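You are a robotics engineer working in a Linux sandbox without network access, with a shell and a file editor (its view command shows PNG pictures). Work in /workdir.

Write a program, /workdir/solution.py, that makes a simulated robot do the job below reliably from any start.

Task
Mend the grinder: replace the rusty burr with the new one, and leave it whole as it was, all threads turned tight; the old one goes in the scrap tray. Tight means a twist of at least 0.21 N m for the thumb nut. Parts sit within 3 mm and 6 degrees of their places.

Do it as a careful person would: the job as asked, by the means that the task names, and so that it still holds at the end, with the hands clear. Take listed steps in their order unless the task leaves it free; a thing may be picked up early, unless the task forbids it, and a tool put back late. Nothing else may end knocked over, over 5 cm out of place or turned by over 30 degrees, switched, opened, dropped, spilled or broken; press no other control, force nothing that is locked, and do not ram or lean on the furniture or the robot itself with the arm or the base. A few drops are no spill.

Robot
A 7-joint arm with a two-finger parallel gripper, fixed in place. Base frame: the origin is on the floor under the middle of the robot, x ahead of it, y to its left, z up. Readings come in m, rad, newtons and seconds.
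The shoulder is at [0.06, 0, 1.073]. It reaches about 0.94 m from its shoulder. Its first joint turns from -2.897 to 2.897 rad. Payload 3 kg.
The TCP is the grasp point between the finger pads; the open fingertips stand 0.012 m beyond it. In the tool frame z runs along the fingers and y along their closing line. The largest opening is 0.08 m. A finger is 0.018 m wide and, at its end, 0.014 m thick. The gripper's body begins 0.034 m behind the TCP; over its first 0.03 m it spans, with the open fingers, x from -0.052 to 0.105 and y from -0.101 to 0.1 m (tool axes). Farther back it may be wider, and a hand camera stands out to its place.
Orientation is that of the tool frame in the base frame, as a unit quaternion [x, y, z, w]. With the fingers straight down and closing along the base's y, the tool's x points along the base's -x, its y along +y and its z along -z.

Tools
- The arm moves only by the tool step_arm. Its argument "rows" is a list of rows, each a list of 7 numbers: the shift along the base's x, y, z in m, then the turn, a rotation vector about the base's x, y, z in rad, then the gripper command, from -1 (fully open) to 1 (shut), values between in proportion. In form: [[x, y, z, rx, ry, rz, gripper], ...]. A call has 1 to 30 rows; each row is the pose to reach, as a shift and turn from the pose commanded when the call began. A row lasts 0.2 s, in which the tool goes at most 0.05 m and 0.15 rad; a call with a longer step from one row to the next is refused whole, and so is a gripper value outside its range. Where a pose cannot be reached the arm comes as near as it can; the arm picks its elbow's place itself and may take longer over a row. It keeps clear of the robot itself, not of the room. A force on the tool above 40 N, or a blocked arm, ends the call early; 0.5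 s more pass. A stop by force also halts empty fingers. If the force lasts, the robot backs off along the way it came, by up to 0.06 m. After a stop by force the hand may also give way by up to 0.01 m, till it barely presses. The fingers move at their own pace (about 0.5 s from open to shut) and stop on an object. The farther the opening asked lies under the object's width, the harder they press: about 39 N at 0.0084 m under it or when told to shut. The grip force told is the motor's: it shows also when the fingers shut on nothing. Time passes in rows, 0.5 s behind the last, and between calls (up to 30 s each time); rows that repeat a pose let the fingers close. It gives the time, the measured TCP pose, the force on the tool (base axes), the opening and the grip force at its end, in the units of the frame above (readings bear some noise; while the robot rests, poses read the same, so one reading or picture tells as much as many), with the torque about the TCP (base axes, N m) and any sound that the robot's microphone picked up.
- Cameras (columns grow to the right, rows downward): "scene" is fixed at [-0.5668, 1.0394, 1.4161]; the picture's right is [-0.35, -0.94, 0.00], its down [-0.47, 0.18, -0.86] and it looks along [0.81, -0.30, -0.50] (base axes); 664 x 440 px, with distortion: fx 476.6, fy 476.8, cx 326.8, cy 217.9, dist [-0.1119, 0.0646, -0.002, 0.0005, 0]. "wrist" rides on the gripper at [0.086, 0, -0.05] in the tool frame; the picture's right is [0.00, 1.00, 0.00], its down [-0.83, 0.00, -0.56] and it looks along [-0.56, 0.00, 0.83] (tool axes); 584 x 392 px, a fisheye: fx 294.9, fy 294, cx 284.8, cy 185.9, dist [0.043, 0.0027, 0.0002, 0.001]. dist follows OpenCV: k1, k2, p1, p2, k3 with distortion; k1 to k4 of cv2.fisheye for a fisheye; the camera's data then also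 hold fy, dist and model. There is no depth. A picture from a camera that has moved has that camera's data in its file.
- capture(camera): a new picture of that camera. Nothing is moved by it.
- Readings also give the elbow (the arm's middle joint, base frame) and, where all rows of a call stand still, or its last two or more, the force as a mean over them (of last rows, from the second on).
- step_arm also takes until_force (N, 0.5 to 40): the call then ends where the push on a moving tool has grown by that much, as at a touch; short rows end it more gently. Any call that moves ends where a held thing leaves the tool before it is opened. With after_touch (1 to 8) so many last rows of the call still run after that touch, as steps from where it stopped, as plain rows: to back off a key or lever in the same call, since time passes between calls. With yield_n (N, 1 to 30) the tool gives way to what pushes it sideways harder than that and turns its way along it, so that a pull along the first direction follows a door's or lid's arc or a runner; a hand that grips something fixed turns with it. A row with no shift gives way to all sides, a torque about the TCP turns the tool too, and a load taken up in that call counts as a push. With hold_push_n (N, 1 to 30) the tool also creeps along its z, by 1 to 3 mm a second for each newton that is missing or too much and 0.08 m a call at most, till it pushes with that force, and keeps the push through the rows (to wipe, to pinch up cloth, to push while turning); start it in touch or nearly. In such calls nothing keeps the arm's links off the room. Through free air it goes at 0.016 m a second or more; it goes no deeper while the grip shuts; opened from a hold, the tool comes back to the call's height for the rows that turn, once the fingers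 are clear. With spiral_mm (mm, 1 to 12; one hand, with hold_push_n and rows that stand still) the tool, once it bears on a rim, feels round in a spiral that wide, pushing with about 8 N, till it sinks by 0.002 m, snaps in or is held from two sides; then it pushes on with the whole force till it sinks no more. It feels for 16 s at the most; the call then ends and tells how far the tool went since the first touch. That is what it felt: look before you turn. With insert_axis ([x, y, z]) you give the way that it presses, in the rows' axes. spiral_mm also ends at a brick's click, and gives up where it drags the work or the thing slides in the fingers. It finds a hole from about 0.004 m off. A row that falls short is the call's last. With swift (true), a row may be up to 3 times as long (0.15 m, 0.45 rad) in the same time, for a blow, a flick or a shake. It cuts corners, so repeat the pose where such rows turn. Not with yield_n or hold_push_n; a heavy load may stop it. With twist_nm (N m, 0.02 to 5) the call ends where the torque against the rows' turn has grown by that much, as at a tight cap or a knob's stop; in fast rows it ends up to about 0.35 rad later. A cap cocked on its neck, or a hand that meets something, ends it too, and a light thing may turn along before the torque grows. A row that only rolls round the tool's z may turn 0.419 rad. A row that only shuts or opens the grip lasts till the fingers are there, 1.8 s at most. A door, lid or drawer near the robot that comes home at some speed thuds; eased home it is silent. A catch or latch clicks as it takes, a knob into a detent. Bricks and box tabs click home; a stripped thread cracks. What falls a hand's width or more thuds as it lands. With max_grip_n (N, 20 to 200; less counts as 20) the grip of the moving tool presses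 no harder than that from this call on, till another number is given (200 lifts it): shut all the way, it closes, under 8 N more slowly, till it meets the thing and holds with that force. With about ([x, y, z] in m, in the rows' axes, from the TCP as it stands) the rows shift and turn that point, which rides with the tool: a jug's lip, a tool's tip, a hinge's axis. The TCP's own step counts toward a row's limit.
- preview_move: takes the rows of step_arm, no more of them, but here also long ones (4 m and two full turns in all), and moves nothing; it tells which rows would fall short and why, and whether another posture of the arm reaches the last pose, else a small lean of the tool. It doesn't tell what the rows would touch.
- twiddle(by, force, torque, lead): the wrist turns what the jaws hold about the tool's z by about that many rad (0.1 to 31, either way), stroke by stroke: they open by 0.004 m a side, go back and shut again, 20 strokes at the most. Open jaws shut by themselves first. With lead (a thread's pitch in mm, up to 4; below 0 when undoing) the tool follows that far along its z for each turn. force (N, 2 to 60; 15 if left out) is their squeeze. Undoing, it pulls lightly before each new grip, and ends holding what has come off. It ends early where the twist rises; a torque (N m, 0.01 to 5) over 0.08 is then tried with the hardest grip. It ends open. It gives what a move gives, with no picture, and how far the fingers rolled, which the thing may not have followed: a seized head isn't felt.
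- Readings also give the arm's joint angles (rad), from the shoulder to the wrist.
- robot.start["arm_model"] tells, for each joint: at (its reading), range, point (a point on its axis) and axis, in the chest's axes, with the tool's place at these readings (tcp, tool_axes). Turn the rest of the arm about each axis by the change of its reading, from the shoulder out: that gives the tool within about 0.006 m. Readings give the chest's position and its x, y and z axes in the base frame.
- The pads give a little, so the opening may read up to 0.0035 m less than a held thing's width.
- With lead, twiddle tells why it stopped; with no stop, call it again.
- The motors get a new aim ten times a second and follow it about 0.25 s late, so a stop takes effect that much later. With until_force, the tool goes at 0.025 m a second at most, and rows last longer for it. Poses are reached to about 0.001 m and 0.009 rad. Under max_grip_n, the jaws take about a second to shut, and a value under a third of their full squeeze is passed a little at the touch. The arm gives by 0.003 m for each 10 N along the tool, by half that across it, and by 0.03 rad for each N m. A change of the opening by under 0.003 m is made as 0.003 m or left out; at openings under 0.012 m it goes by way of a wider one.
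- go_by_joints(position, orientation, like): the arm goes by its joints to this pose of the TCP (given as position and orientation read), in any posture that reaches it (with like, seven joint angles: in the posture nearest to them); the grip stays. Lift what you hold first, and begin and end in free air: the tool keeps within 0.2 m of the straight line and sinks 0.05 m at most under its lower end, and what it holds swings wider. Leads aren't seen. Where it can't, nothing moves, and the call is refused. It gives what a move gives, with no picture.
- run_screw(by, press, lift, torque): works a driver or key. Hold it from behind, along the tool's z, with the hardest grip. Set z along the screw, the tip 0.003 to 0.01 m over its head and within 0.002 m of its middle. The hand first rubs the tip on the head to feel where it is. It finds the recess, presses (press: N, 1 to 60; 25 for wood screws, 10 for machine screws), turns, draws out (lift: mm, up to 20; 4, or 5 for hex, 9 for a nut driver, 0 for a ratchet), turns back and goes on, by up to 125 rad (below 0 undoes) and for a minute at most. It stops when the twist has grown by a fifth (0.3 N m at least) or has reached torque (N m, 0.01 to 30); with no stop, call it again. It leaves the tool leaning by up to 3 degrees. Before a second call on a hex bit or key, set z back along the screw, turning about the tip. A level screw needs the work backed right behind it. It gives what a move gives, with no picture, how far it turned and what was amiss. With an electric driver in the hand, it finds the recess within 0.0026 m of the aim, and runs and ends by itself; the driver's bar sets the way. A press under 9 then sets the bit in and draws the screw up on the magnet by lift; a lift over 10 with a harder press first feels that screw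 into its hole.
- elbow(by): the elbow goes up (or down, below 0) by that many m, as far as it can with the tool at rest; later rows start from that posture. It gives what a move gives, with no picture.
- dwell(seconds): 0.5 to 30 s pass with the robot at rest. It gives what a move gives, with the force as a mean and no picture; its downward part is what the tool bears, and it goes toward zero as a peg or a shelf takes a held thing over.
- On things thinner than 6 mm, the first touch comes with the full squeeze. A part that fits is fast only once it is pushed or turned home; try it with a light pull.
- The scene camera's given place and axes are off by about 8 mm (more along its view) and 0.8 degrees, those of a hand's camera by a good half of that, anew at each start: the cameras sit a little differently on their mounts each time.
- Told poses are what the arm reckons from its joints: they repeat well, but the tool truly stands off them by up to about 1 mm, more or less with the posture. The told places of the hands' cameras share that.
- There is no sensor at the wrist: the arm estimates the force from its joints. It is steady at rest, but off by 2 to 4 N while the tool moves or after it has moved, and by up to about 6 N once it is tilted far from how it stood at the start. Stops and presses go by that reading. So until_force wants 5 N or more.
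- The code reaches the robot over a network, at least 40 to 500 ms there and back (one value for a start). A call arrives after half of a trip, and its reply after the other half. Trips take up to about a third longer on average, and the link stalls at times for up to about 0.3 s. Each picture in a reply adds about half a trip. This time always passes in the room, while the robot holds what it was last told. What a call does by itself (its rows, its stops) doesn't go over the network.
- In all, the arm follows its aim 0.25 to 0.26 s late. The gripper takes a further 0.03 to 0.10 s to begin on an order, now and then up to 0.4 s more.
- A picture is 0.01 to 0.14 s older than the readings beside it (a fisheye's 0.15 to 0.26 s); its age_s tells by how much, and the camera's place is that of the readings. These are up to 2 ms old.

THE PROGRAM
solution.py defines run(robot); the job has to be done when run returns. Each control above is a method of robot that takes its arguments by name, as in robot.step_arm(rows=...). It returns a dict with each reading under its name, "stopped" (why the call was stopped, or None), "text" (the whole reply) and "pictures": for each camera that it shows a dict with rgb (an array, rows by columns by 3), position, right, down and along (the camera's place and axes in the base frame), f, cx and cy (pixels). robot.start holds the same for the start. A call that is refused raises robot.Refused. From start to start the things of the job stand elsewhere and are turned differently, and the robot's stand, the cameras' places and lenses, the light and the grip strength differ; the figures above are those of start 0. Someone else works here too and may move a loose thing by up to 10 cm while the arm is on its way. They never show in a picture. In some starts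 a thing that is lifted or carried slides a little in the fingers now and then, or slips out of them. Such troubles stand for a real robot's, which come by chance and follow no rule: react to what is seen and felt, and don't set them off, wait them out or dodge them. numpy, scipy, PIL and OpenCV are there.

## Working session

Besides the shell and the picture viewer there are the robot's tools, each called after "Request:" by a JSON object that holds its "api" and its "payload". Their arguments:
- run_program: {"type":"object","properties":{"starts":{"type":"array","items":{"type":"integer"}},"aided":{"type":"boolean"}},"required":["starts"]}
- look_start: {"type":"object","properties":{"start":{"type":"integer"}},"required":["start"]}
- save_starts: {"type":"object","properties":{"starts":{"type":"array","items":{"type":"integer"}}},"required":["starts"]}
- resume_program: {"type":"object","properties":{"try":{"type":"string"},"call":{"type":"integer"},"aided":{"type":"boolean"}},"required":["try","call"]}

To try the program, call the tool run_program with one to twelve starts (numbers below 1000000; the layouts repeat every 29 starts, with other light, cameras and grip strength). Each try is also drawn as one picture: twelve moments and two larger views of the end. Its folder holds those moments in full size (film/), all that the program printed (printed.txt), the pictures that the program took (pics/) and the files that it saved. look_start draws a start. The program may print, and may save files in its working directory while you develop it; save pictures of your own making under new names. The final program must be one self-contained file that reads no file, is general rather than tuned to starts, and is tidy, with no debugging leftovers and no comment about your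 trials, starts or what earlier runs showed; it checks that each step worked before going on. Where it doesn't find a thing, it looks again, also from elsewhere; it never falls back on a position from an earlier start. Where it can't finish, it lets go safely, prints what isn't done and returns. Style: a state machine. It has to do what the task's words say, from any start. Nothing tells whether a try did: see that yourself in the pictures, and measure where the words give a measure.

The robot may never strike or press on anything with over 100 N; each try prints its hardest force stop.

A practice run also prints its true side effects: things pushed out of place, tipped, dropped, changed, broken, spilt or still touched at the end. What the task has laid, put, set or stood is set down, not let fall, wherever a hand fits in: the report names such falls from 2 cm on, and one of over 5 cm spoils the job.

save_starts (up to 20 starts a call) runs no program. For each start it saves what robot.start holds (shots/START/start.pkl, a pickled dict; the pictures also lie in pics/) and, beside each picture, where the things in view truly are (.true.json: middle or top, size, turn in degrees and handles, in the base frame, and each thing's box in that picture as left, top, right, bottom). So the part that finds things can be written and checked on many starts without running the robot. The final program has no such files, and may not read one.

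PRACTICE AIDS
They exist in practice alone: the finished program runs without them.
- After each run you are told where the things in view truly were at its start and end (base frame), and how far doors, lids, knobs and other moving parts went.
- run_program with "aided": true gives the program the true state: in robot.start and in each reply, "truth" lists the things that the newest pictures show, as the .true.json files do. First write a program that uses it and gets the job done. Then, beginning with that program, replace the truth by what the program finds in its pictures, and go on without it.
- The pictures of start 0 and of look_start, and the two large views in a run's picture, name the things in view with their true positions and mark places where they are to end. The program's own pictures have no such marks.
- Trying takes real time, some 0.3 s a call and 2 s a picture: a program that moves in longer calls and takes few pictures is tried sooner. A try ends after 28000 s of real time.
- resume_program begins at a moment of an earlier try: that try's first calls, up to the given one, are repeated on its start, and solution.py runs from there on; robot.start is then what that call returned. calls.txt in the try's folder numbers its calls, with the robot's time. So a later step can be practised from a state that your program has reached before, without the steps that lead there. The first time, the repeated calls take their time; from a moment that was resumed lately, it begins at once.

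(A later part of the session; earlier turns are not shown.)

```bash
cd /workdir && cat src/10_* src/20_* src/25_* src/40_*
```

```text
"""Replace the rusty burr of a hand coffee grinder.

The job is a state machine (class Job).  Every part is located by fitting its
outline to pictures of the hand camera, and every step is checked by sight,
by the opening of the jaws or by the force before the next one begins.
"""
from dataclasses import dataclass
from enum import Enum, auto
from functools import cached_property, lru_cache
from typing import Callable

import cv2
import numpy as np
from scipy import ndimage
from scipy.spatial import ConvexHull
from scipy.spatial.transform import Rotation as Rot

MM = 0.001
DEG = np.pi / 180
UP = np.array([0.0, 0.0, 1.0])
FINGERS_DOWN = Rot.from_quat([0, 1, 0, 0])

SHOULDER = np.array([0.06, 0.0, 1.073])
UPPER_ARM, LOWER_ARM, ELBOW_OFFSET = 0.316, 0.384, 0.0825
WRIST_OFFSET, HAND_LENGTH = 0.088, 0.207
WRIST_ROLLS = np.arange(-3.4, 1.85, 0.03)   # the last joint's usable readings
WRIST_MIDDLE = 0.785        # the hand's yaw, less the arm's bearing, in the middle of the last joint's range
WRIST_SPAN = 2.55
FLATTEST = np.cos(58 * DEG)     # the fingers point down by at least this much
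TABLE_HEIGHT = 0.72         # nominal; it is measured by touch
FINGERTIP = 0.0125          # beyond the TCP, with the jaws shut
GRIP_POINT = np.array([0.0, 0.0, 0.003])    # where parts are held, in the tool frame
SQUEEZE = 0.011             # how far under a thing's width the jaws are sent
LENS = np.array([0.086, 0.0, -0.05])    # the hand camera in the tool frame
SIGHT = np.array([-0.56, 0.0, 0.83])
FALLEN = 40 * DEG           # a part that is tilted more has fallen over
REGRIP_COST = 3.5           # in the planning, of having to set a part down and grip it anew
TIGHT = 0.21                # N m


# ---------------------------------------------------------------- geometry

def wrap(angle, period=2 * np.pi):
    return (angle + period / 2) % period - period / 2


def heading(angle):
    return np.array([np.cos(angle), np.sin(angle), 0.0])


def azimuth(v):
    return np.arctan2(v[1], v[0])


def length(v):
    return np.linalg.norm(v, axis=-1)


def at_height(point, z):
    return np.array([point[0], point[1], z])


def spin(angle):
    return Rot.from_rotvec(UP * angle)


def hand_turn(yaw, lean=0.0):
    """Tool orientation: fingers down, leaned so that the camera rises."""
    return spin(yaw) * FINGERS_DOWN * Rot.from_rotvec([0, lean, 0])


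def bend_to(start, end):
    """The least rotation that takes one direction to another."""
    normal = np.cross(start, end)
    return Rot.from_rotvec(normal / max(length(normal), 1e-12) * np.arctan2(length(normal), start @ end))


class Pose:
    """A rigid transform."""

    def __init__(self, p=(0, 0, 0), r=None):
        self.p = np.array(p, float)
        self.r = Rot.identity() if r is None else r
        self.m = self.r.as_matrix()

    def __call__(self, points):
        return np.asarray(points) @ self.m.T + self.p

    def __mul__(self, other):
        return Pose(self(other.p), self.r * other.r)

    def local(self, points):
        return (np.asarray(points) - self.p) @ self.m

    def inv(self):
        return Pose(-self.p @ self.m, self.r.inv())

    def moved(self, shift):
        return Pose(self.p + shift, self.r)

    def changed(self, change, pivot=0 * UP):
        """Shifted (3) and turned about the pivot (3), all in its own axes."""
        turn = Rot.from_rotvec(change[3:6])
        return self * Pose(change[:3] + pivot - turn.apply(pivot), turn)

    def raised(self, by):
        return Pose(self.p + UP * by, self.r)

    def at(self, z):
        return Pose(at_height(self.p, z), self.r)

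    @property
    def axis(self):
        return self.m[:, 2]

    @property
    def tilt(self):
        return np.arccos(np.clip(self.m[2, 2], -1, 1))

    @property
    def yaw(self):
        return azimuth(self.m[:, 0])


# ------------------------------------------------------------------ shapes

class Shape:
    """Edges and solids of a thing.  Sizes are given in mm from its foot."""

    def __init__(self):
        self.points = np.zeros((0, 3))
        self.tangents = np.zeros((0, 3))
        self.boxes, self.cones, self.limbs, self.balls = [], [], [], []

    def _edge(self, points, tangents):
        self.points = np.vstack([self.points, points * MM])
        self.tangents = np.vstack([self.tangents, tangents])
        return self

    def circle(self, radius, z, count, x=0.0):
        a = (np.arange(count) + 0.5) * 2 * np.pi / count
        c, s = np.cos(a), np.sin(a)
        return self._edge(np.c_[x + radius * c, radius * s, z + 0 * a], np.c_[-s, c, 0 * a])

    def line(self, start, end, count):
        way = np.subtract(end, start, dtype=float)
        along = (np.arange(count)[:, None] + 1) / (count + 1)
        return self._edge(start + along * way, np.tile(way / length(way), (count, 1)))

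    def rails(self, x0, x1, half, z, count):
        return self.line((x0, -half, z), (x1, -half, z), count).line((x1, half, z), (x0, half, z), count)

    def rectangle(self, half_x, half_y, z, count):
        self.rails(-half_x, half_x, half_y, z, count)
        self.line((half_x, -half_y, z), (half_x, half_y, z), count)
        return self.line((-half_x, half_y, z), (-half_x, -half_y, z), count)

    def box(self, low, high):
        self.boxes.append((np.array(low) * MM, np.array(high) * MM))
        return self

    def cone(self, z0, z1, r0, r1, x=0.0, limb=0, bore=(0, 0)):
        """A solid of revolution; limb is the number of edge points on each flank."""
        self.cones.append(np.array([z0, z1, r0, r1, x, *bore]) * MM)
        self.limbs.append(limb)
        return self

    def ball(self, radius, x, z):
        """The outline of a ball."""
        self.balls.append((np.array([x, 0, z]) * MM, radius * MM))
        return self

    def joined(self, other, lift):
        """A new shape: this one with the other standing lift (m) above its foot."""
        both = Shape()
        both.points = np.vstack([self.points, other.points + UP * lift])
        both.tangents = np.vstack([self.tangents, other.tangents])
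        both.boxes = self.boxes + [(a + UP * lift, b + UP * lift) for a, b in other.boxes]
        both.cones = self.cones + [c + [lift, lift, 0, 0, 0, 0, 0] for c in other.cones]
        both.limbs = self.limbs + other.limbs
        both.balls = self.balls + [(centre + UP * lift, radius) for centre, radius in other.balls]
        return both

    def contains(self, points, margin=0.0):
        x, y, z = points[..., 0], points[..., 1], points[..., 2]
        hit = np.zeros(x.shape, bool)
        for low, high in self.boxes:
            a, b = low - margin, high + margin
            hit |= (x > a[0]) & (x < b[0]) & (y > a[1]) & (y < b[1]) & (z > a[2]) & (z < b[2])
        for z0, z1, r0, r1, cx, b0, b1 in self.cones:
            share, out = np.clip((z - z0) / (z1 - z0), 0, 1), np.hypot(x - cx, y)
            hit |= ((z > z0 - margin) & (z < z1 + margin)
                    & (out < r0 + (r1 - r0) * share + margin) & (out >= b0 + (b1 - b0) * share - margin))
        return hit

    @cached_property
    def solids(self):
        """For each solid, points spread over its surface."""
        clouds, gap = [], 9 * MM
        for low, high in self.boxes:
            axes = [np.linspace(a, b, int((b - a) / gap) + 2) for a, b in zip(low, high)]
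            grid = np.stack(np.meshgrid(*axes), -1).reshape(-1, 3)
            clouds.append(grid[((grid == low) | (grid == high)).any(1)])
        for z0, z1, r0, r1, cx, *_ in self.cones:
            a, t = np.meshgrid(np.linspace(0, 2 * np.pi, 4 * int(3 + 1.2 * max(r0, r1) / gap), endpoint=False),
                               np.linspace(0, 1, int((z1 - z0) / gap) + 2))
            r = r0 + t * (r1 - r0)
            clouds.append(np.stack([cx + r * np.cos(a), r * np.sin(a), z0 + t * (z1 - z0)], -1).reshape(-1, 3))
        return clouds

    @cached_property
    def skin(self):
        return np.vstack(self.solids)

    @cached_property
    def corners(self):
        return self.skin[ConvexHull(self.skin).vertices]

    @cached_property
    def middle(self):
        return (self.skin.min(0) + self.skin.max(0)) / 2

    def outline(self, eye):
        """Edge points and tangents, with the flanks as they are seen from eye."""
        points, tangents = [self.points], [self.tangents]
        for (z0, z1, r0, r1, cx, *_), count in zip(self.cones, self.limbs):
            away = np.hypot(eye[0] - cx, eye[1])
            cosine = (r0 + (r1 - r0) * (eye[2] - z0) / (z1 - z0)) / max(away, 1e-9)
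            if count == 0 or abs(cosine) > 0.7:
                continue
            for side in (-1, 1):
                out = heading(np.arctan2(eye[1], eye[0] - cx) + side * np.arccos(cosine))
                start, way = out * r0 + [cx, 0, z0], out * (r1 - r0) + UP * (z1 - z0)
                points.append(start + (np.arange(count)[:, None] + 0.5) / count * way)
                tangents.append(np.tile(way / length(way), (count, 1)))
        for centre, radius in self.balls:
            away = length(eye - centre)
            rim = Shape().circle(np.sqrt(max(1 - (radius / away) ** 2, 0)) * radius / MM, radius ** 2 / away / MM, 30)
            facing = Pose(centre, Rot.from_euler("ZY", [azimuth(eye - centre), np.arccos((eye - centre)[2] / away)]))
            points.append(facing(rim.points))
            tangents.append(facing.r.apply(rim.tangents))
        return np.vstack(points), np.vstack(tangents)


@lru_cache(maxsize=32)
def hand_shape(opening):
    """The gripper with its camera, in the tool frame."""
    half = opening / 2 / MM
    shape = (Shape().box((-22, -102, -60), (22, 102, -35)).box((-30, -102, -105), (30, 102, -60))
             .box((-53, -16, -95), (-22, 16, -55)).box((88, -14, -85), (112, 14, -50))
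             .cone(-260, -105, 55, 46))
    for side in (-1, 1):
        for inner, outer, z0, z1, width in ((0, 15, -10, 12, 10), (5, 21, -20, -10, 10), (10, 27, -35, -20, 11)):
            y = sorted([side * (half + inner), side * (half + outer)])
            shape.box((-width, y[0], z0), (width, y[1], z1))
    return shape


FOREARM = Shape().box((-52, -52, -52), (52, 52, 52)).box((-48, 30, -230), (48, 128, 48)).cone(-400, -220, 58, 58)
BODY = (Shape().rectangle(56, 56, 81, 20).rectangle(62.3, 62.3, 6, 6).circle(26, 88, 30)
        .box((-62, -62, 0), (62, 62, 6)).box((-52, -52, 0), (52, 52, 78)).box((-55.5, -55.5, 78), (55.5, 55.5, 81))
        .cone(81, 88, 30, 30).cone(88, 167, 5.3, 5.3, limb=6).cone(168, 180, 3, 3, limb=4))
BURR = (Shape().circle(6.2, 30, 24).circle(9.6, 30, 24).circle(14.6, 16, 12).circle(14.6, 0.5, 24).circle(6.2, 0, 24)
        .cone(0, 16, 14.6, 14.6, limb=4).cone(16, 30, 14.4, 9.6, limb=4))
RING = (Shape().circle(12.4, 32, 40).circle(24.8, 31, 40).circle(24.8, 0.5, 40).circle(16.6, 0, 60)
        .cone(0, 31, 24.8, 24.8, limb=8, bore=(16.6, 12.5)))
HOPPER = (Shape().circle(48.14, 44.2, 60).circle(44.8, 44.2, 60).circle(11, 48, 16).circle(6.2, 48, 16)
          .circle(29, 0, 30).rails(-44, -12, 4.3, 42.7, 7).rails(12, 44, 4.3, 42.7, 7)
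          .cone(0, 14, 29, 29, limb=3).cone(14, 30, 29, 42).cone(30, 42.5, 42, 48).cone(36, 48, 11, 11)
          .box((-44, -4.3, 38), (44, 4.3, 42)))
CRANK = (Shape().rectangle(11, 11, 13, 4).rectangle(4.5, 4.5, 13, 3).rectangle(11, 11, 0, 4).rails(11, 75, 6.1, 3.5, 16)
         .box((-11, -11, 0), (11, 11, 13)).box((11, -6, 0), (94, 6, 3.5)).ball(13, x=84, z=25)
         .cone(4, 14, 5, 6, x=84).cone(14, 25, 6.5, 13, x=84).cone(25, 37, 13, 5, x=84))
NUT = (Shape().circle(11.07, 18, 30).circle(13.7, 15, 12).circle(13.5, 0.5, 24).circle(3, 0, 10)
       .cone(0, 15, 13.6, 13.6, limb=4).cone(15, 18, 13.6, 11))
BOARD = (Shape().rectangle(150, 120, 8, 30).box((-150, -120, 0), (150, 120, 8))   # its pegs may be at either end
         .box((96, -4, 8), (104, 4, 20)).box((96, -74, 8), (104, -66, 20))
         .box((-104, -4, 8), (-96, 4, 20)).box((-104, 66, 8), (-96, 74, 20)))
TRAY = (Shape().rails(-55, 55, 50, 28, 18).line((65, -40, 28), (65, 40, 28), 14).line((-65, -40, 28), (-65, 40, 28), 14)
        .box((-65, -50, 0), (65, 50, 4)).box((-65, -50, 0), (65, -47, 28)).box((-65, 47, 0), (65, 50, 28))
        .box((-65, -50, 0), (-62, 50, 28)).box((62, -50, 0), (65, 50, 28)))

PERCHES = ([(x, y, 0.082) for x in (-0.03, 0.03) for y in (-0.03, 0.03)]    # where a part may come to rest on the grinder
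           + [(0, 0, z) for z in (0.097, 0.112, 0.154)])
KNOB = np.array([0.084, 0.0, 0.026])    # on the crank
KNOB_WIDTH = 0.025
KNOB_GAPE = 0.06            # the opening that passes the knob of a crank that is askew
SHAFT_TOP = 0.180           # heights over the grinder's foot
NUT_TOP = 0.187
THREAD_LENGTH = 0.0062
PITCH = 0.001
TRAY_FLOOR = 0.004
POURING_HEIGHT = 0.075      # raised so far, the hand just clears the table when it tips the hopper



# --------------------------------------------------------------------- arm

class Trouble(Exception):
    """A step did not go as it should."""


class HeldBack(Trouble):
    """The hand, or what it holds, is caught on something."""


class Shifted(Trouble):
    """The table is no longer as it was surveyed."""


def bearing(point):
    return azimuth(point - SHOULDER)


def hand_angles(tool):
    """Split a tool orientation into a swing (x, y) and a yaw within the wrist's range."""
    q = (tool.r * FINGERS_DOWN.inv()).as_quat()
    middle = bearing(tool.p) + WRIST_MIDDLE
    yaw = middle + wrap(2 * np.arctan2(q[2], q[3]) - middle)
    return np.r_[(tool.r * hand_turn(yaw).inv()).as_rotvec()[:2], yaw]


def wrist_twist(tool):
    return abs(hand_angles(tool)[2] - bearing(tool.p) - WRIST_MIDDLE)


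class Posture:
    """How the arm stands, with its elbow up, when the tool has a given pose."""

    def __init__(self, tool):
        upper, lower = np.hypot(UPPER_ARM, ELBOW_OFFSET), np.hypot(LOWER_ARM, ELBOW_OFFSET)
        cosine, sine = np.cos(WRIST_ROLLS)[:, None], np.sin(WRIST_ROLLS)[:, None]
        out, hinge = sine * tool.m[:, 1] - cosine * tool.m[:, 0], sine * tool.m[:, 0] + cosine * tool.m[:, 1]
        wrist = tool.p - HAND_LENGTH * tool.axis - WRIST_OFFSET * out - SHOULDER
        span, pan = np.clip(length(wrist), 0.1, upper + lower - 1e-6), azimuth(wrist.T)
        drop = np.arccos(wrist[:, 2] / length(wrist))
        pitches = [drop + side * (np.arccos((near ** 2 + span ** 2 - far ** 2) / (2 * near * span))
                                  + np.arcsin(ELBOW_OFFSET / near))
                   for side, near, far in ((-1, upper, lower), (1, lower, upper))]
        along = np.c_[np.sin(pitches[1]) * np.cos(pan), np.sin(pitches[1]) * np.sin(pan), np.cos(pitches[1])]
        askew, bend = np.abs((along * hinge).sum(1)), np.arctan2((along * out).sum(1), along @ tool.axis)
        i = np.argmin(askew - 0.05 * bend)
        upright = Rot.from_euler("ZY", [pan[i], pitches[1][i]])
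        roll = wrap(azimuth(upright.inv().apply(hinge[i])) - np.pi / 2)
        self.joints = [pan[i], pitches[0][i], 0.0, pitches[1][i] - pitches[0][i], roll, bend[i], WRIST_ROLLS[i]]
        self.forearm = Pose(SHOULDER + wrist[i], upright * spin(roll))
        self.slack = upper + lower - length(wrist[i])
        self.possible = -2 * MM < self.slack < 0.46 and askew[i] < 0.05 and abs(roll) < 2.6 and -0.4 < bend[i] < 2.2


def strain(tool):
    """How awkward a tool pose is for the arm; infinite where it is out of reach."""
    posture, twist = Posture(tool), wrist_twist(tool)
    if twist > WRIST_SPAN or not posture.possible:
        return np.inf
    roll, bend = posture.joints[4:6]
    return (0.15 * twist + 0.3 * abs(roll) + 3 * max(0.55 - bend, 0)
            + 25 * max(0.05 - posture.slack, posture.slack - 0.38, 0))


def within_reach(tool, margin=2 * MM):
    """The tool pose, drawn in toward the shoulder if it is too far out."""
    return tool.moved(heading(bearing(tool.p)) * 1.1 * min(Posture(tool).slack - margin, 0))


def way_out(tool):
    """The steepest way up that runs between the jaws, for each metre of height."""
    across = tool.m[:, 1]
    return (UP - across[2] * across) / (1 - across[2] ** 2)


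def backed_off(tool, height):
    return tool.moved(way_out(tool) * height)


def way_between(start, end, stride):
    a, b = hand_angles(start), hand_angles(end)
    count = int(max(length(end.p - start.p) / stride, length(b - a) / 0.13)) + 1
    poses = []
    for share in np.arange(1, count + 1) / count:
        x, y, yaw = a + share * (b - a)
        poses.append(Pose(start.p + share * (end.p - start.p), Rot.from_rotvec([x, y, 0]) * hand_turn(yaw)))
    return poses


class Arm:
    """The robot's controls, its latest readings and what it holds."""

    def __init__(self, robot):
        self.robot, self.mount, self.grip = robot, Mount(), -1.0
        self.held, self.in_hand = None, None
        self._note(robot.start)

    def _note(self, reply):
        self.pose = Pose(reply["position"], Rot.from_quat(reply["orientation"]))
        self.opening, self.twist, self.joints = reply["opening"], reply["wrist_torque"][2], reply["joint angles"]
        return reply

    def call(self, control, **arguments):
        try:
            return self._note(getattr(self.robot, control)(**arguments))
        except self.robot.Refused as refusal:
            raise Trouble(f"{control} was refused: {refusal}") from refusal

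    def riders(self, tool):
        """The hand and what it holds, as (shape, pose) pairs at that tool pose."""
        return [(hand_shape(self.opening), tool)] + ([(self.held.shape, tool * self.in_hand)] if self.held else [])

    def look(self):
        return View(self.robot.capture(camera="wrist")["pictures"]["wrist"], self.mount, self.riders(self.pose))

    def jaws_empty(self):
        return self.opening < (1 - self.grip) * 0.04 + (4 * MM if self.grip < 1 else 1.2 * MM)

    def rows(self, steps, **options):
        """Run rows of six numbers with the present grip; gives why they were stopped."""
        reply = self.call("step_arm", rows=[[*map(float, step), self.grip] for step in steps], **options)
        if self.held and self.jaws_empty():
            raise Trouble(f"the {self.held.name} has slipped out of the fingers")
        if "leant on" in reply["text"] and steps[-1][2] <= 0:
            raise Trouble("the arm has touched something")
        return reply["stopped"]

    def jaws(self, width):
        grip = float(np.clip(1 - width / 0.04, -1, 1))
        if grip != self.grip:
            self.grip = grip
            self.rows(np.zeros((2, 6)))

    def release(self, width):
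        self.held = None
        self.jaws(width)

    def go(self, *goals, stride=0.04, rest=1, careful_below=0.0):
        """Move through free air along straight lines; under a given height, slowly."""
        poses = [self.pose]
        for goal in goals:
            for pose in way_between(poses[-1], goal, stride):
                poses += way_between(poses[-1], pose, 0.012) if pose.p[2] < careful_below else [pose]
        for first in range(1, len(poses), 28):
            start, leg = self.pose, poses[first:first + 28]
            stopped = self.rows([[*(pose.p - start.p), *(pose.r * start.r.inv()).as_rotvec()]
                                 for pose in leg + leg[-1:] * rest])
            miss = self.pose.inv() * leg[-1]
            if stopped or length(miss.p) > 0.012 or miss.r.magnitude() > 0.1:
                raise Trouble(f"the arm did not arrive ({stopped or 'out of reach'})")

    def aim(self, goal):
        """Make a short, exact move."""
        self.go(goal, stride=0.012)
        shift, turn = goal.p - self.pose.p, (goal.r * self.pose.r.inv()).as_rotvec()
        if length(shift[:2]) > 0.5 * MM or length(turn) > 0.7 * DEG:
            self.rows([0.6 * np.r_[shift, turn]] * 2)

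    def lift(self, z, way=UP):
        """Go straight up, unless the hand is held back."""
        rise = z - self.pose.p[2]
        count = min(int(rise / 0.014) + 1, 28)
        if rise > MM and self.rows([[*way * rise * min(k / count, 1), 0, 0, 0] for k in range(1, count + 2)], until_force=11):
            raise HeldBack("the hand was held back on its way up")

    def lower(self, z, stride=0.004, way=UP):
        """Go straight down until z or until the hand bears on something; gives how far it is from z."""
        while True:
            before = self.pose.p[2]
            count = min(int(abs(before - z) / stride) + 6, 30)
            shares = np.sin(np.arange(1, count + 1) / count * np.pi / 2) ** 2
            stopped = self.rows([[*way * (z - before) * share, 0, 0, 0] for share in shares], until_force=7)
            if not stopped or before - self.pose.p[2] < 1.5 * MM or self.pose.p[2] < z + MM:
                return self.pose.p[2] - z

    def feel_for_hole(self):
        self.rows(np.zeros((2, 6)), hold_push_n=7, spiral_mm=4, insert_axis=[0, 0, -1])

    def roll(self, angle, pace=0.4, rise=0.0, **options):
        """Turn about the vertical, by pace in each row; gives why it was stopped."""
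        count, axis = int(abs(angle) / pace) + 1, -self.pose.axis
        return self.rows([np.r_[UP * rise, axis * angle] * k / count for k in range(1, count + 1)], **options)

    def tug(self):
        """Pull lightly; gives whether what is gripped comes along."""
        z = self.pose.p[2]
        self.rows([[0, 0, 4 * MM, 0, 0, 0]] * 2)
        came = self.pose.p[2] - z > 1.3 * MM
        if not came:
            self.rows([[0, 0, -4 * MM, 0, 0, 0]])
        return came

    def awry(self):
        """Whether the forearm lies much otherwise than the planning takes it to."""
        forearm = Rot.from_euler("ZYZ", self.joints[:3]) * Rot.from_euler("YZ", self.joints[3:5])
        return (forearm.inv() * Posture(self.pose).forearm.r).magnitude() > 0.35

    def compose(self, tool):
        """Go by the joints to a tool pose, in the planned posture."""
        self.call("go_by_joints", position=tool.p.tolist(), orientation=tool.r.as_quat().tolist(),
                  like=[float(angle) for angle in Posture(tool).joints])
```

```bash
cd /workdir && cat src/50_*
```

```text
# ------------------------------------------------------------- the workplace

@dataclass
class Handle:
    """Where the jaws can take a part, in its own frame."""

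    point: np.ndarray
    across: np.ndarray
    width: float

    @property
    def gape(self):
        return self.width + 0.018

    def frames(self, pose):
        """For a part at that pose, both poses at the handle whose y runs across it and whose x is level."""
        return [Pose(pose(self.point), Rot.from_euler("ZX", [azimuth(way) - np.pi / 2, np.arctan2(way[2], length(way[:2]))]))
                for way in pose.r.apply([self.across, -self.across])]


@dataclass
class Grip:
    """A tool pose at a part, the part's width between the jaws and the opening with which they pass it."""

    tool: Pose
    width: float
    gape: float


def round_handles(width, heights, x=0):
    """All round an upright cylinder; sizes in mm."""
    return [Handle(np.array([x, 0, z]) * MM, heading(turn * DEG), width * MM) for z in heights for turn in range(0, 180, 15)]


def end_handles(height):
    return [Handle(UP * height / 2 * MM, UP, height * MM)]


def wall_handles(radius, z, flare):
    """All along a thin, round wall that flares out by an angle."""
    return [Handle((radius * out + z * UP) * MM, np.cos(flare) * out - np.sin(flare) * UP, 4 * MM)
            for out in map(heading, np.arange(24) * 15 * DEG)]


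@dataclass(eq=False)
class Part:
    """A part of the grinder, how it is handled and where it is."""

    name: str
    shape: Shape
    colour: Callable
    seat: float                 # its foot's height over the grinder's
    hold: float                 # the grip's height over its foot
    width: float                # between the jaws
    gape: float                 # the opening with which the jaws pass it
    handles: list               # where else it can be gripped
    lean: float = 0.0           # the lean that keeps the hand clear of the shaft
    play: float = 3 * MM        # how far above its seat it may stand before the nut is run down
    sag: float = 0.0            # how it tilts in its seat while the nut is loose
    keyed: bool = False         # whether its direction matters
    bored: bool = False         # whether it shows a dark bore when it stands
    pose: Pose = None           # where it was last seen off the grinder
    lost: bool = False
    proud: float = 0.0          # how far it stands above its seat
    amiss: bool = False         # it is on the shaft, but has to be fitted anew


class Bench:
    """Where the things are, and the planning that follows from it."""

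    def __init__(self):
        low = dict(seat=0.084, hold=0.022, lean=48 * DEG, bored=True)
        burr = dict(width=0.029, gape=0.05, handles=round_handles(29, (10, 17)) + end_handles(30), **low)
        self.rusty = Part("rusty burr", BURR, is_rust, **burr)
        self.burr = Part("new burr", BURR, is_steel, lost=True, **burr)
        self.ring = Part("ring burr", RING, is_steel, width=0.049, gape=0.07,
                         handles=round_handles(49, (12, 20)) + end_handles(32), **low)
        self.hopper = Part("hopper", HOPPER, is_brass, seat=0.108, hold=0.045, width=0.022, gape=0.036, keyed=True,
                           handles=wall_handles(44, 39, 26 * DEG) + wall_handles(27.5, 3, 0) + round_handles(58, (4,)))
        self.crank = Part("crank", CRANK, is_dark, seat=0.156, hold=0.012, width=0.022, gape=0.044, keyed=True,
                          handles=round_handles(25, (25,), x=84), play=5.5 * MM, sag=6 * DEG)
        self.nut = Part("thumb nut", NUT, is_brass, seat=0.169, hold=0.012, width=0.027, gape=0.046,
                        handles=round_handles(27, (5, 10, 15)) + end_handles(18), play=THREAD_LENGTH + 3 * MM)
        self.order = [self.burr, self.ring, self.hopper, self.crank, self.nut]
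        self.stack = [self.rusty] + self.order[1:]
        self.loose = [self.burr]
        self.level, self.spoilt_spots, self.mishaps = TABLE_HEIGHT, [], []
        self.table = self.body = self.tray = self.board = None
        self.stray = None       # a part that has fallen on or against the grinder

    def sound(self):
        """Whether all that is on the shaft may stay there."""
        return all(part is due and not part.amiss for part, due in zip(self.stack, self.order))

    def due(self):
        """The part that is to be fitted next, if any."""
        return self.order[len(self.stack)] if self.sound() and len(self.stack) < len(self.order) else None

    def uncover(self, part):
        """Have the hopper taken off to get at a part; gives whether it is still on."""
        if self.hopper in self.stack:
            self.stray, self.hopper.amiss = part, True
        return self.hopper in self.stack

    def covered(self, part):
        return part is self.stray and self.hopper.amiss

    def missing(self):
        """The part that is to be looked for, if any."""
        return next((part for part in reversed(self.loose) if part.lost and not self.covered(part)), None)

    def taken_up(self, part):
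        """Note that a part no longer lies about."""
        self.loose.remove(part)
        part.lost = False
        if part is self.stray:
            self.stray = None

    def seat(self, part):
        return self.body.raised(part.seat + part.proud)

    def loosely_seated(self, part):
        return self.seat(part).changed(np.array([0, 0, 0, 0, part.sag, 0]), np.array([part.width / 2, 0, 0]))

    def grinder(self):
        """The outline of the body with the parts that show on it."""
        shape = BODY
        for part in self.stack[2:] or self.stack:
            shape = shape.joined(part.shape, part.seat + part.proud)
        return shape

    def things(self, skip=None):
        """All that is known to stand on the table, as (shape, pose) pairs."""
        things = [(BODY, self.body), (TRAY, self.tray), (BOARD, self.board)]
        things += [(part.shape, self.seat(part)) for part in self.stack if self.body and part is not skip]
        things += [(part.shape, part.pose) for part in self.loose if not part.lost and part is not skip]
        return [(shape, pose) for shape, pose in things if pose]

    def relief(self, things):
        """A map of these things' heights.  Clutter that is none of the known things counts as tall."""
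        chart = heights(things, self.level)
        known = grown(heights(self.things(), self.level) > self.level + MM, 12)
        chart[self.table.clutter & ~known] = self.level + 0.27
        return chart

    def reliefs(self, things):
        """The map of heights with ever wider margins round the things."""
        chart = self.relief(things)
        return [chart] + [grown(chart, cells) for cells in (1, 2, 4)]

    def effort(self, tool):
        """The strain of a tool pose; it is higher where something went wrong before."""
        return strain(tool) + sum(1.5 for pose in self.mishaps if length((pose.p - tool.p)[:2]) < 0.04
                                  and (pose.r.inv() * tool.r).magnitude() < 0.4)

    def cost(self, tool, opening, reliefs):
        effort, poses = self.effort(tool), [tool, backed_off(tool, 0.05)] if abs(tool.m[2, 1]) > 0.1 else [tool]
        return effort + max(crowding(pose, opening, reliefs) for pose in poses) if effort < np.inf else effort

    def standing(self, part, pose):
        """The pose of a part that stands upright on whatever is under that pose."""
        return Pose(at_height(pose.p, read_map(heights(self.things(part), self.level), pose.p)), spin(pose.yaw))

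    def possible(self, part, pose):
        """Whether the part can be at that pose without being inside something else."""
        skin = pose(part.shape.skin)
        return not any(shape.contains(place.local(skin), -4 * MM).any() for shape, place in self.things(part))

    def in_tray(self, part):
        if part not in self.loose or part.lost:
            return False
        return bool((np.abs(self.tray.local(part.pose(part.shape.middle))) < [0.055, 0.04, 0.03]).all())

    def seat_grasp(self, part):
        """The tool pose that holds a part in its seat."""
        yaws = self.body.yaw + np.array([0, np.pi]) if part.keyed else bearing(self.body.p) + np.arange(24) * 15 * DEG
        tools = [gripping(self.seat(part).p + UP * part.hold, yaw, part.lean) for yaw in yaws]
        if not part.lean:
            return min(tools, key=wrist_twist)
        reliefs = self.reliefs([])
        return min(tools, key=lambda tool: self.effort(tool) + min(crowding(tool, part.gape, reliefs), 9))

    def seating(self, part, in_hand):
        """The tool pose that puts a part, as it lies in the fingers, in its seat."""
        yaw = self.body.yaw if part.keyed else (self.seat_grasp(part) * in_hand).yaw
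        foot = Pose(self.seat(part).p + UP * THREAD_LENGTH * (part is self.nut), spin(yaw))
        ways = spun(foot, (0, 180) if part is self.hopper else (0,))
        return min((way * in_hand.inv() for way in ways), key=wrist_twist)

    def ready(self, part, in_hand):
        """Whether a part that is held so can be brought to its seat."""
        return (in_hand.axis @ usual_hold(part).axis > np.cos(5 * DEG) and length(in_hand(UP * part.hold) - GRIP_POINT) < 5 * MM
                and strain(self.seating(part, in_hand)) < np.inf)

    def knob_grasp(self):
        """The tool pose with the jaws on both sides of the place where the crank's knob belongs."""
        reliefs, knob = self.reliefs([]), self.seat(self.crank)(KNOB)
        tools = [(abs(lean), gripping(knob, self.body.yaw + turn, lean)) for turn in (0, np.pi) for lean in (0, -0.4, 0.4)]
        return cheapest((extra + self.cost(tool, KNOB_GAPE, reliefs), tool) for extra, tool in tools)[1]

    def rim_grip(self, side):
        """The grip at the seated hopper's rim, on one side (1 or -1) of its bridge."""
        handle = max(self.hopper.handles, key=lambda handle: side * handle.point[1])
        tools = [tool * gripping(0 * UP, 0.0, 0.0) for tool in handle.frames(self.seat(self.hopper))]
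        return Grip(min(tools, key=self.effort), handle.width, handle.gape)

    def usual_grip(self, part, pose, reliefs):
        """The best grip that takes a part from that pose ready for its seat, as (cost, grip)."""
        tools = [way * usual_hold(part).inv() for way in spun(pose, (0, 180) if part.keyed else range(0, 360, 15))]
        return cheapest((self.cost(tool, part.gape, reliefs) + 3 * abs(tool.m[2, 1]), Grip(tool, part.width, part.gape))
                        for tool in tools
                        if -tool.axis[2] > FLATTEST and (not part.keyed or self.ready(part, tool.inv() * pose)))

    def best_grip(self, part):
        """The best grip for a loose part: ready for its seat, or else good for standing it up in the open."""
        reliefs = self.reliefs(self.things(part))
        best = self.usual_grip(part, part.pose, reliefs)
        for grip in other_grips(part) if best[0] > REGRIP_COST else ():
            cost = REGRIP_COST + 1 + grip.tool.axis[2] + self.cost(grip.tool, grip.gape, reliefs)
            if cost < best[0] and passes(grip, part):
                in_hand = grip.tool.inv() * part.pose
                tilt = (Pose(r=resting_turn(part, in_hand, grip.gape)) * in_hand).tilt
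                best = cheapest([best, (cost + 6 * tilt, grip)])
        return best[1]

    def free_spots(self, part):
        """Level places that are in nobody's way."""
        chart = self.relief(self.things(part))
        flat = (grown(chart, 4) + grown(-chart, 4) < MM) & (chart < self.level + 0.01) & shrunk(self.table.top, 9)
        flat &= shrunk(grown(self.table.bare, 2), 3) | (chart > self.level + 0.006)
        grips = [self.usual_grip(other, other.pose, self.reliefs(self.things(other)))[1]
                 for other in self.loose if not other.lost and other is not self.rusty]
        later = [(grip.tool, grip.gape) for grip in grips if grip]
        if self.rusty in self.stack:
            later.append((self.tray_placing(self.rusty, usual_hold(self.rusty), self.rusty.gape), self.rusty.gape))
        taken = heights([(TRAY, self.tray), *self.spoilt_spots], self.level) > self.level + MM
        for tool, gape in later:
            if tool:
                skin = tool(hand_shape(gape).skin)
                taken |= filled_hull(cells_of(skin[skin[:, 2] < max(self.level + 0.07, tool.p[2])]))
        return flat & ~grown(taken, 4)

    def tray_placing(self, part, in_hand, gape):
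        reliefs, ways = self.reliefs(self.things(part)), placings(part, in_hand, gape)
        spots = [self.tray([x, y, TRAY_FLOOR]) for x in (0, -0.015, 0.015) for y in (0, -0.008, 0.008)]
        tools = [(extra + 20 * length(spot - spots[0]), way.moved(spot)) for spot in spots for extra, way in ways]
        return cheapest((extra + self.cost(tool, gape, reliefs), tool) for extra, tool in tools)[1]

    def parking(self, part, in_hand, gape, near, tip=None):
        """The best tool pose to set the held part down where it can be picked up again, as (cost, pose).

        With tip, a turn in the tool frame, there is also room to pour over that place.
        """
        reliefs, free, ready = self.reliefs(self.things(part)), self.free_spots(part), self.ready(part, in_hand)
        spots = GRID[::4, ::4][shrunk(free, 3)[::4, ::4]]
        spots[:, 2] = read_map(reliefs[0], spots)
        detours = 8 * length((spots - near)[:, :2]) + 1.0 * ~read_map(shrunk(self.table.top, 20), spots)
        best, ways = (np.inf, None), placings(part, in_hand, gape)
        for detour, spot in sorted(zip(detours, spots), key=lambda pair: pair[0])[:400]:
            if detour + 0.3 > best[0]:
                break
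            tools = [(detour + extra, way.moved(spot)) for extra, way in ways]
            if tip:
                tipped = [tool.raised(POURING_HEIGHT) * tip for _, tool in tools]
                tools = [(extra + strain(pose) + crowding(pose, gape, reliefs), tool) for (extra, tool), pose in zip(tools, tipped)]
            cost, tool = cheapest((extra + self.cost(tool, gape, reliefs), tool) for extra, tool in tools
                                  if read_map(free, (tool * in_hand)(part.shape.corners)).all()
                                  and extra + strain(tool) < best[0])
            if cost < best[0] and not ready:
                cost += self.usual_grip(part, Pose(spot, spin((tool * in_hand).yaw)), reliefs)[0]
            best = cheapest([best, (cost, tool)])
        return best

    def vantage(self, point, yaw, distance):
        """A free tool pose from which the camera looks at the point, as nearly as may be with that yaw."""
        chart = grown(self.relief(self.things()), 5) + 0.02
        options = []
        for turn in np.arange(-3, 3.1, 0.3):
            for back in np.arange(0, 0.25, 0.04):
                tool = Pose(point, hand_turn(yaw + turn)) * Pose(-LENS - (distance + back) * SIGHT)
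                if strain(tool) < 1.5:
                    options.append((abs(turn) + 5 * back, tool))
        for _, tool in sorted(options, key=lambda pair: pair[0]):
            if crowding(tool, 0.08, [chart]) == 0:
                return tool
        raise Trouble("a place cannot be looked at")

    def overpass(self, start, goal, skin, floor):
        """The lowest way to over the goal that keeps the forearm, and these points of the tool, clear of all things."""
        chart = np.maximum(grown(self.relief(self.things()), 5), self.level + floor) + 0.014
        way = [start] + [within_reach(tool) for tool in way_between(start, goal, 0.036)]
        need = [tool.p[2] + max(intrusion(chart, tool(skin)), intrusion(chart, forearm_skin(tool)) + 0.02) for tool in way]
        need = np.maximum(ndimage.maximum_filter1d(need, 3), min(start.p[2], goal.p[2]))
        need = np.minimum(np.maximum.accumulate(need), np.maximum.accumulate(need[::-1])[::-1])
        return [within_reach(tool.at(z)) for tool, z in zip(way, need)]


def cheapest(options):
    """The (cost, thing) pair of the least cost; the thing is None if none is feasible."""
    return min([(np.inf, None), *options], key=lambda pair: pair[0])


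def heights(things, level):
    chart = np.full((CELLS, CELLS), level, np.float32)
    clouds = [pose(cloud) for shape, pose in things for cloud in shape.solids]
    for cloud in sorted(clouds, key=lambda points: points[:, 2].max()):
        cv2.fillConvexPoly(chart, cv2.convexHull(cells_of(cloud)), max(cloud[:, 2].max(), level))
    return chart


def intrusion(chart, points):
    """How far the deepest of the points lies under a map of heights."""
    return (read_map(chart, points) - points[:, 2]).max()


def forearm_skin(tool):
    return Posture(tool).forearm(FOREARM.skin)


def hand_margins(points):
    """The room that these points of the hand need under them, as a column."""
    return np.where(points[:, 2:] < -0.03, 6 * MM, 0.0)


def crowding(tool, opening, reliefs):
    """A cost for each margin that the hand or the forearm intrudes on; infinite where they would touch."""
    skin = hand_shape(opening).skin
    hand = tool(skin) - UP * hand_margins(skin)
    headroom = -intrusion(reliefs[-1], forearm_skin(tool))
    if headroom < 0.012:
        return np.inf
    return (50 * max(0.05 - headroom, 0)
            + sum(cost for cost, chart in zip((np.inf, 3.0, 1.0, 0.7), reliefs) if intrusion(chart, hand) > 0))


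def gripping(point, yaw, lean):
    """The tool pose that grips at a point."""
    return Pose(point, hand_turn(yaw, lean)) * Pose(-GRIP_POINT)


def usual_hold(part):
    """The part's pose in the tool frame when it is held ready for its seat."""
    return gripping(UP * part.hold, 0.0, part.lean).inv()


def other_grips(part):
    """Grips at the handles of a loose part, with the fingertips clear of what it lies on."""
    floor = part.pose(part.shape.corners)[:, 2].min()
    for handle in part.handles:
        hand = hand_shape(handle.gape).corners
        for frame in handle.frames(part.pose):
            for lean in np.array([-26, -14, 0, 20, 38, 52]) * DEG:
                tool = frame * gripping(0 * UP, 0.0, lean)
                rise = floor + 3 * MM - tool(hand[hand[:, 2] > 0])[:, 2].min()
                if -tool.axis[2] > FLATTEST and rise < 5 * MM:
                    yield Grip(backed_off(tool, max(rise, 0.0)), handle.width, handle.gape)


def passes(grip, part):
    """Whether the open jaws come to that grip without touching the part."""
    skin, hand = part.pose(part.shape.skin), hand_shape(grip.gape)
    return not any(hand.contains(backed_off(grip.tool, height).local(skin), 2 * MM).any() for height in np.arange(0, 0.05, 0.012))


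def resting_turn(part, in_hand, gape):
    """The tool's orientation, but for its yaw, that sets a held part down as upright as the hand allows."""
    slopes = np.tan(np.arange(-56, 57, 4) * DEG)
    ups = np.vstack([in_hand.axis, np.stack(np.meshgrid(slopes, slopes, -1.0), -1).reshape(-1, 3)])
    ups /= length(ups)[:, None]
    hand = hand_shape(gape).corners
    room = (hand @ ups.T - hand_margins(hand)).min(0) - (in_hand(part.shape.corners) @ ups.T).min(0)
    up = ups[np.argmax(ups @ in_hand.axis + np.minimum(room / MM - 1, 0) - 9 * (-ups[:, 2] < FLATTEST))]
    return FINGERS_DOWN * bend_to(up, -UP)


def placings(part, in_hand, gape):
    """(cost, tool pose) pairs that rest the held part on the origin; at a cost, the hand stays steeper."""
    swing, ways = (FINGERS_DOWN.inv() * resting_turn(part, in_hand, gape)).as_rotvec(), []
    for cost, share in [(0.0, 1.0), (1.0, 0.7)] if length(swing) > 35 * DEG else [(0.0, 1.0)]:
        turn = FINGERS_DOWN * Rot.from_rotvec(share * swing)
        held = Pose(r=turn) * in_hand
        foot = at_height(held(UP * part.hold), held(part.shape.corners)[:, 2].min())
        ways += [(cost, Pose(r=spin(yaw)) * Pose(-foot, turn)) for yaw in np.arange(16) * np.pi / 8]
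    return ways
```

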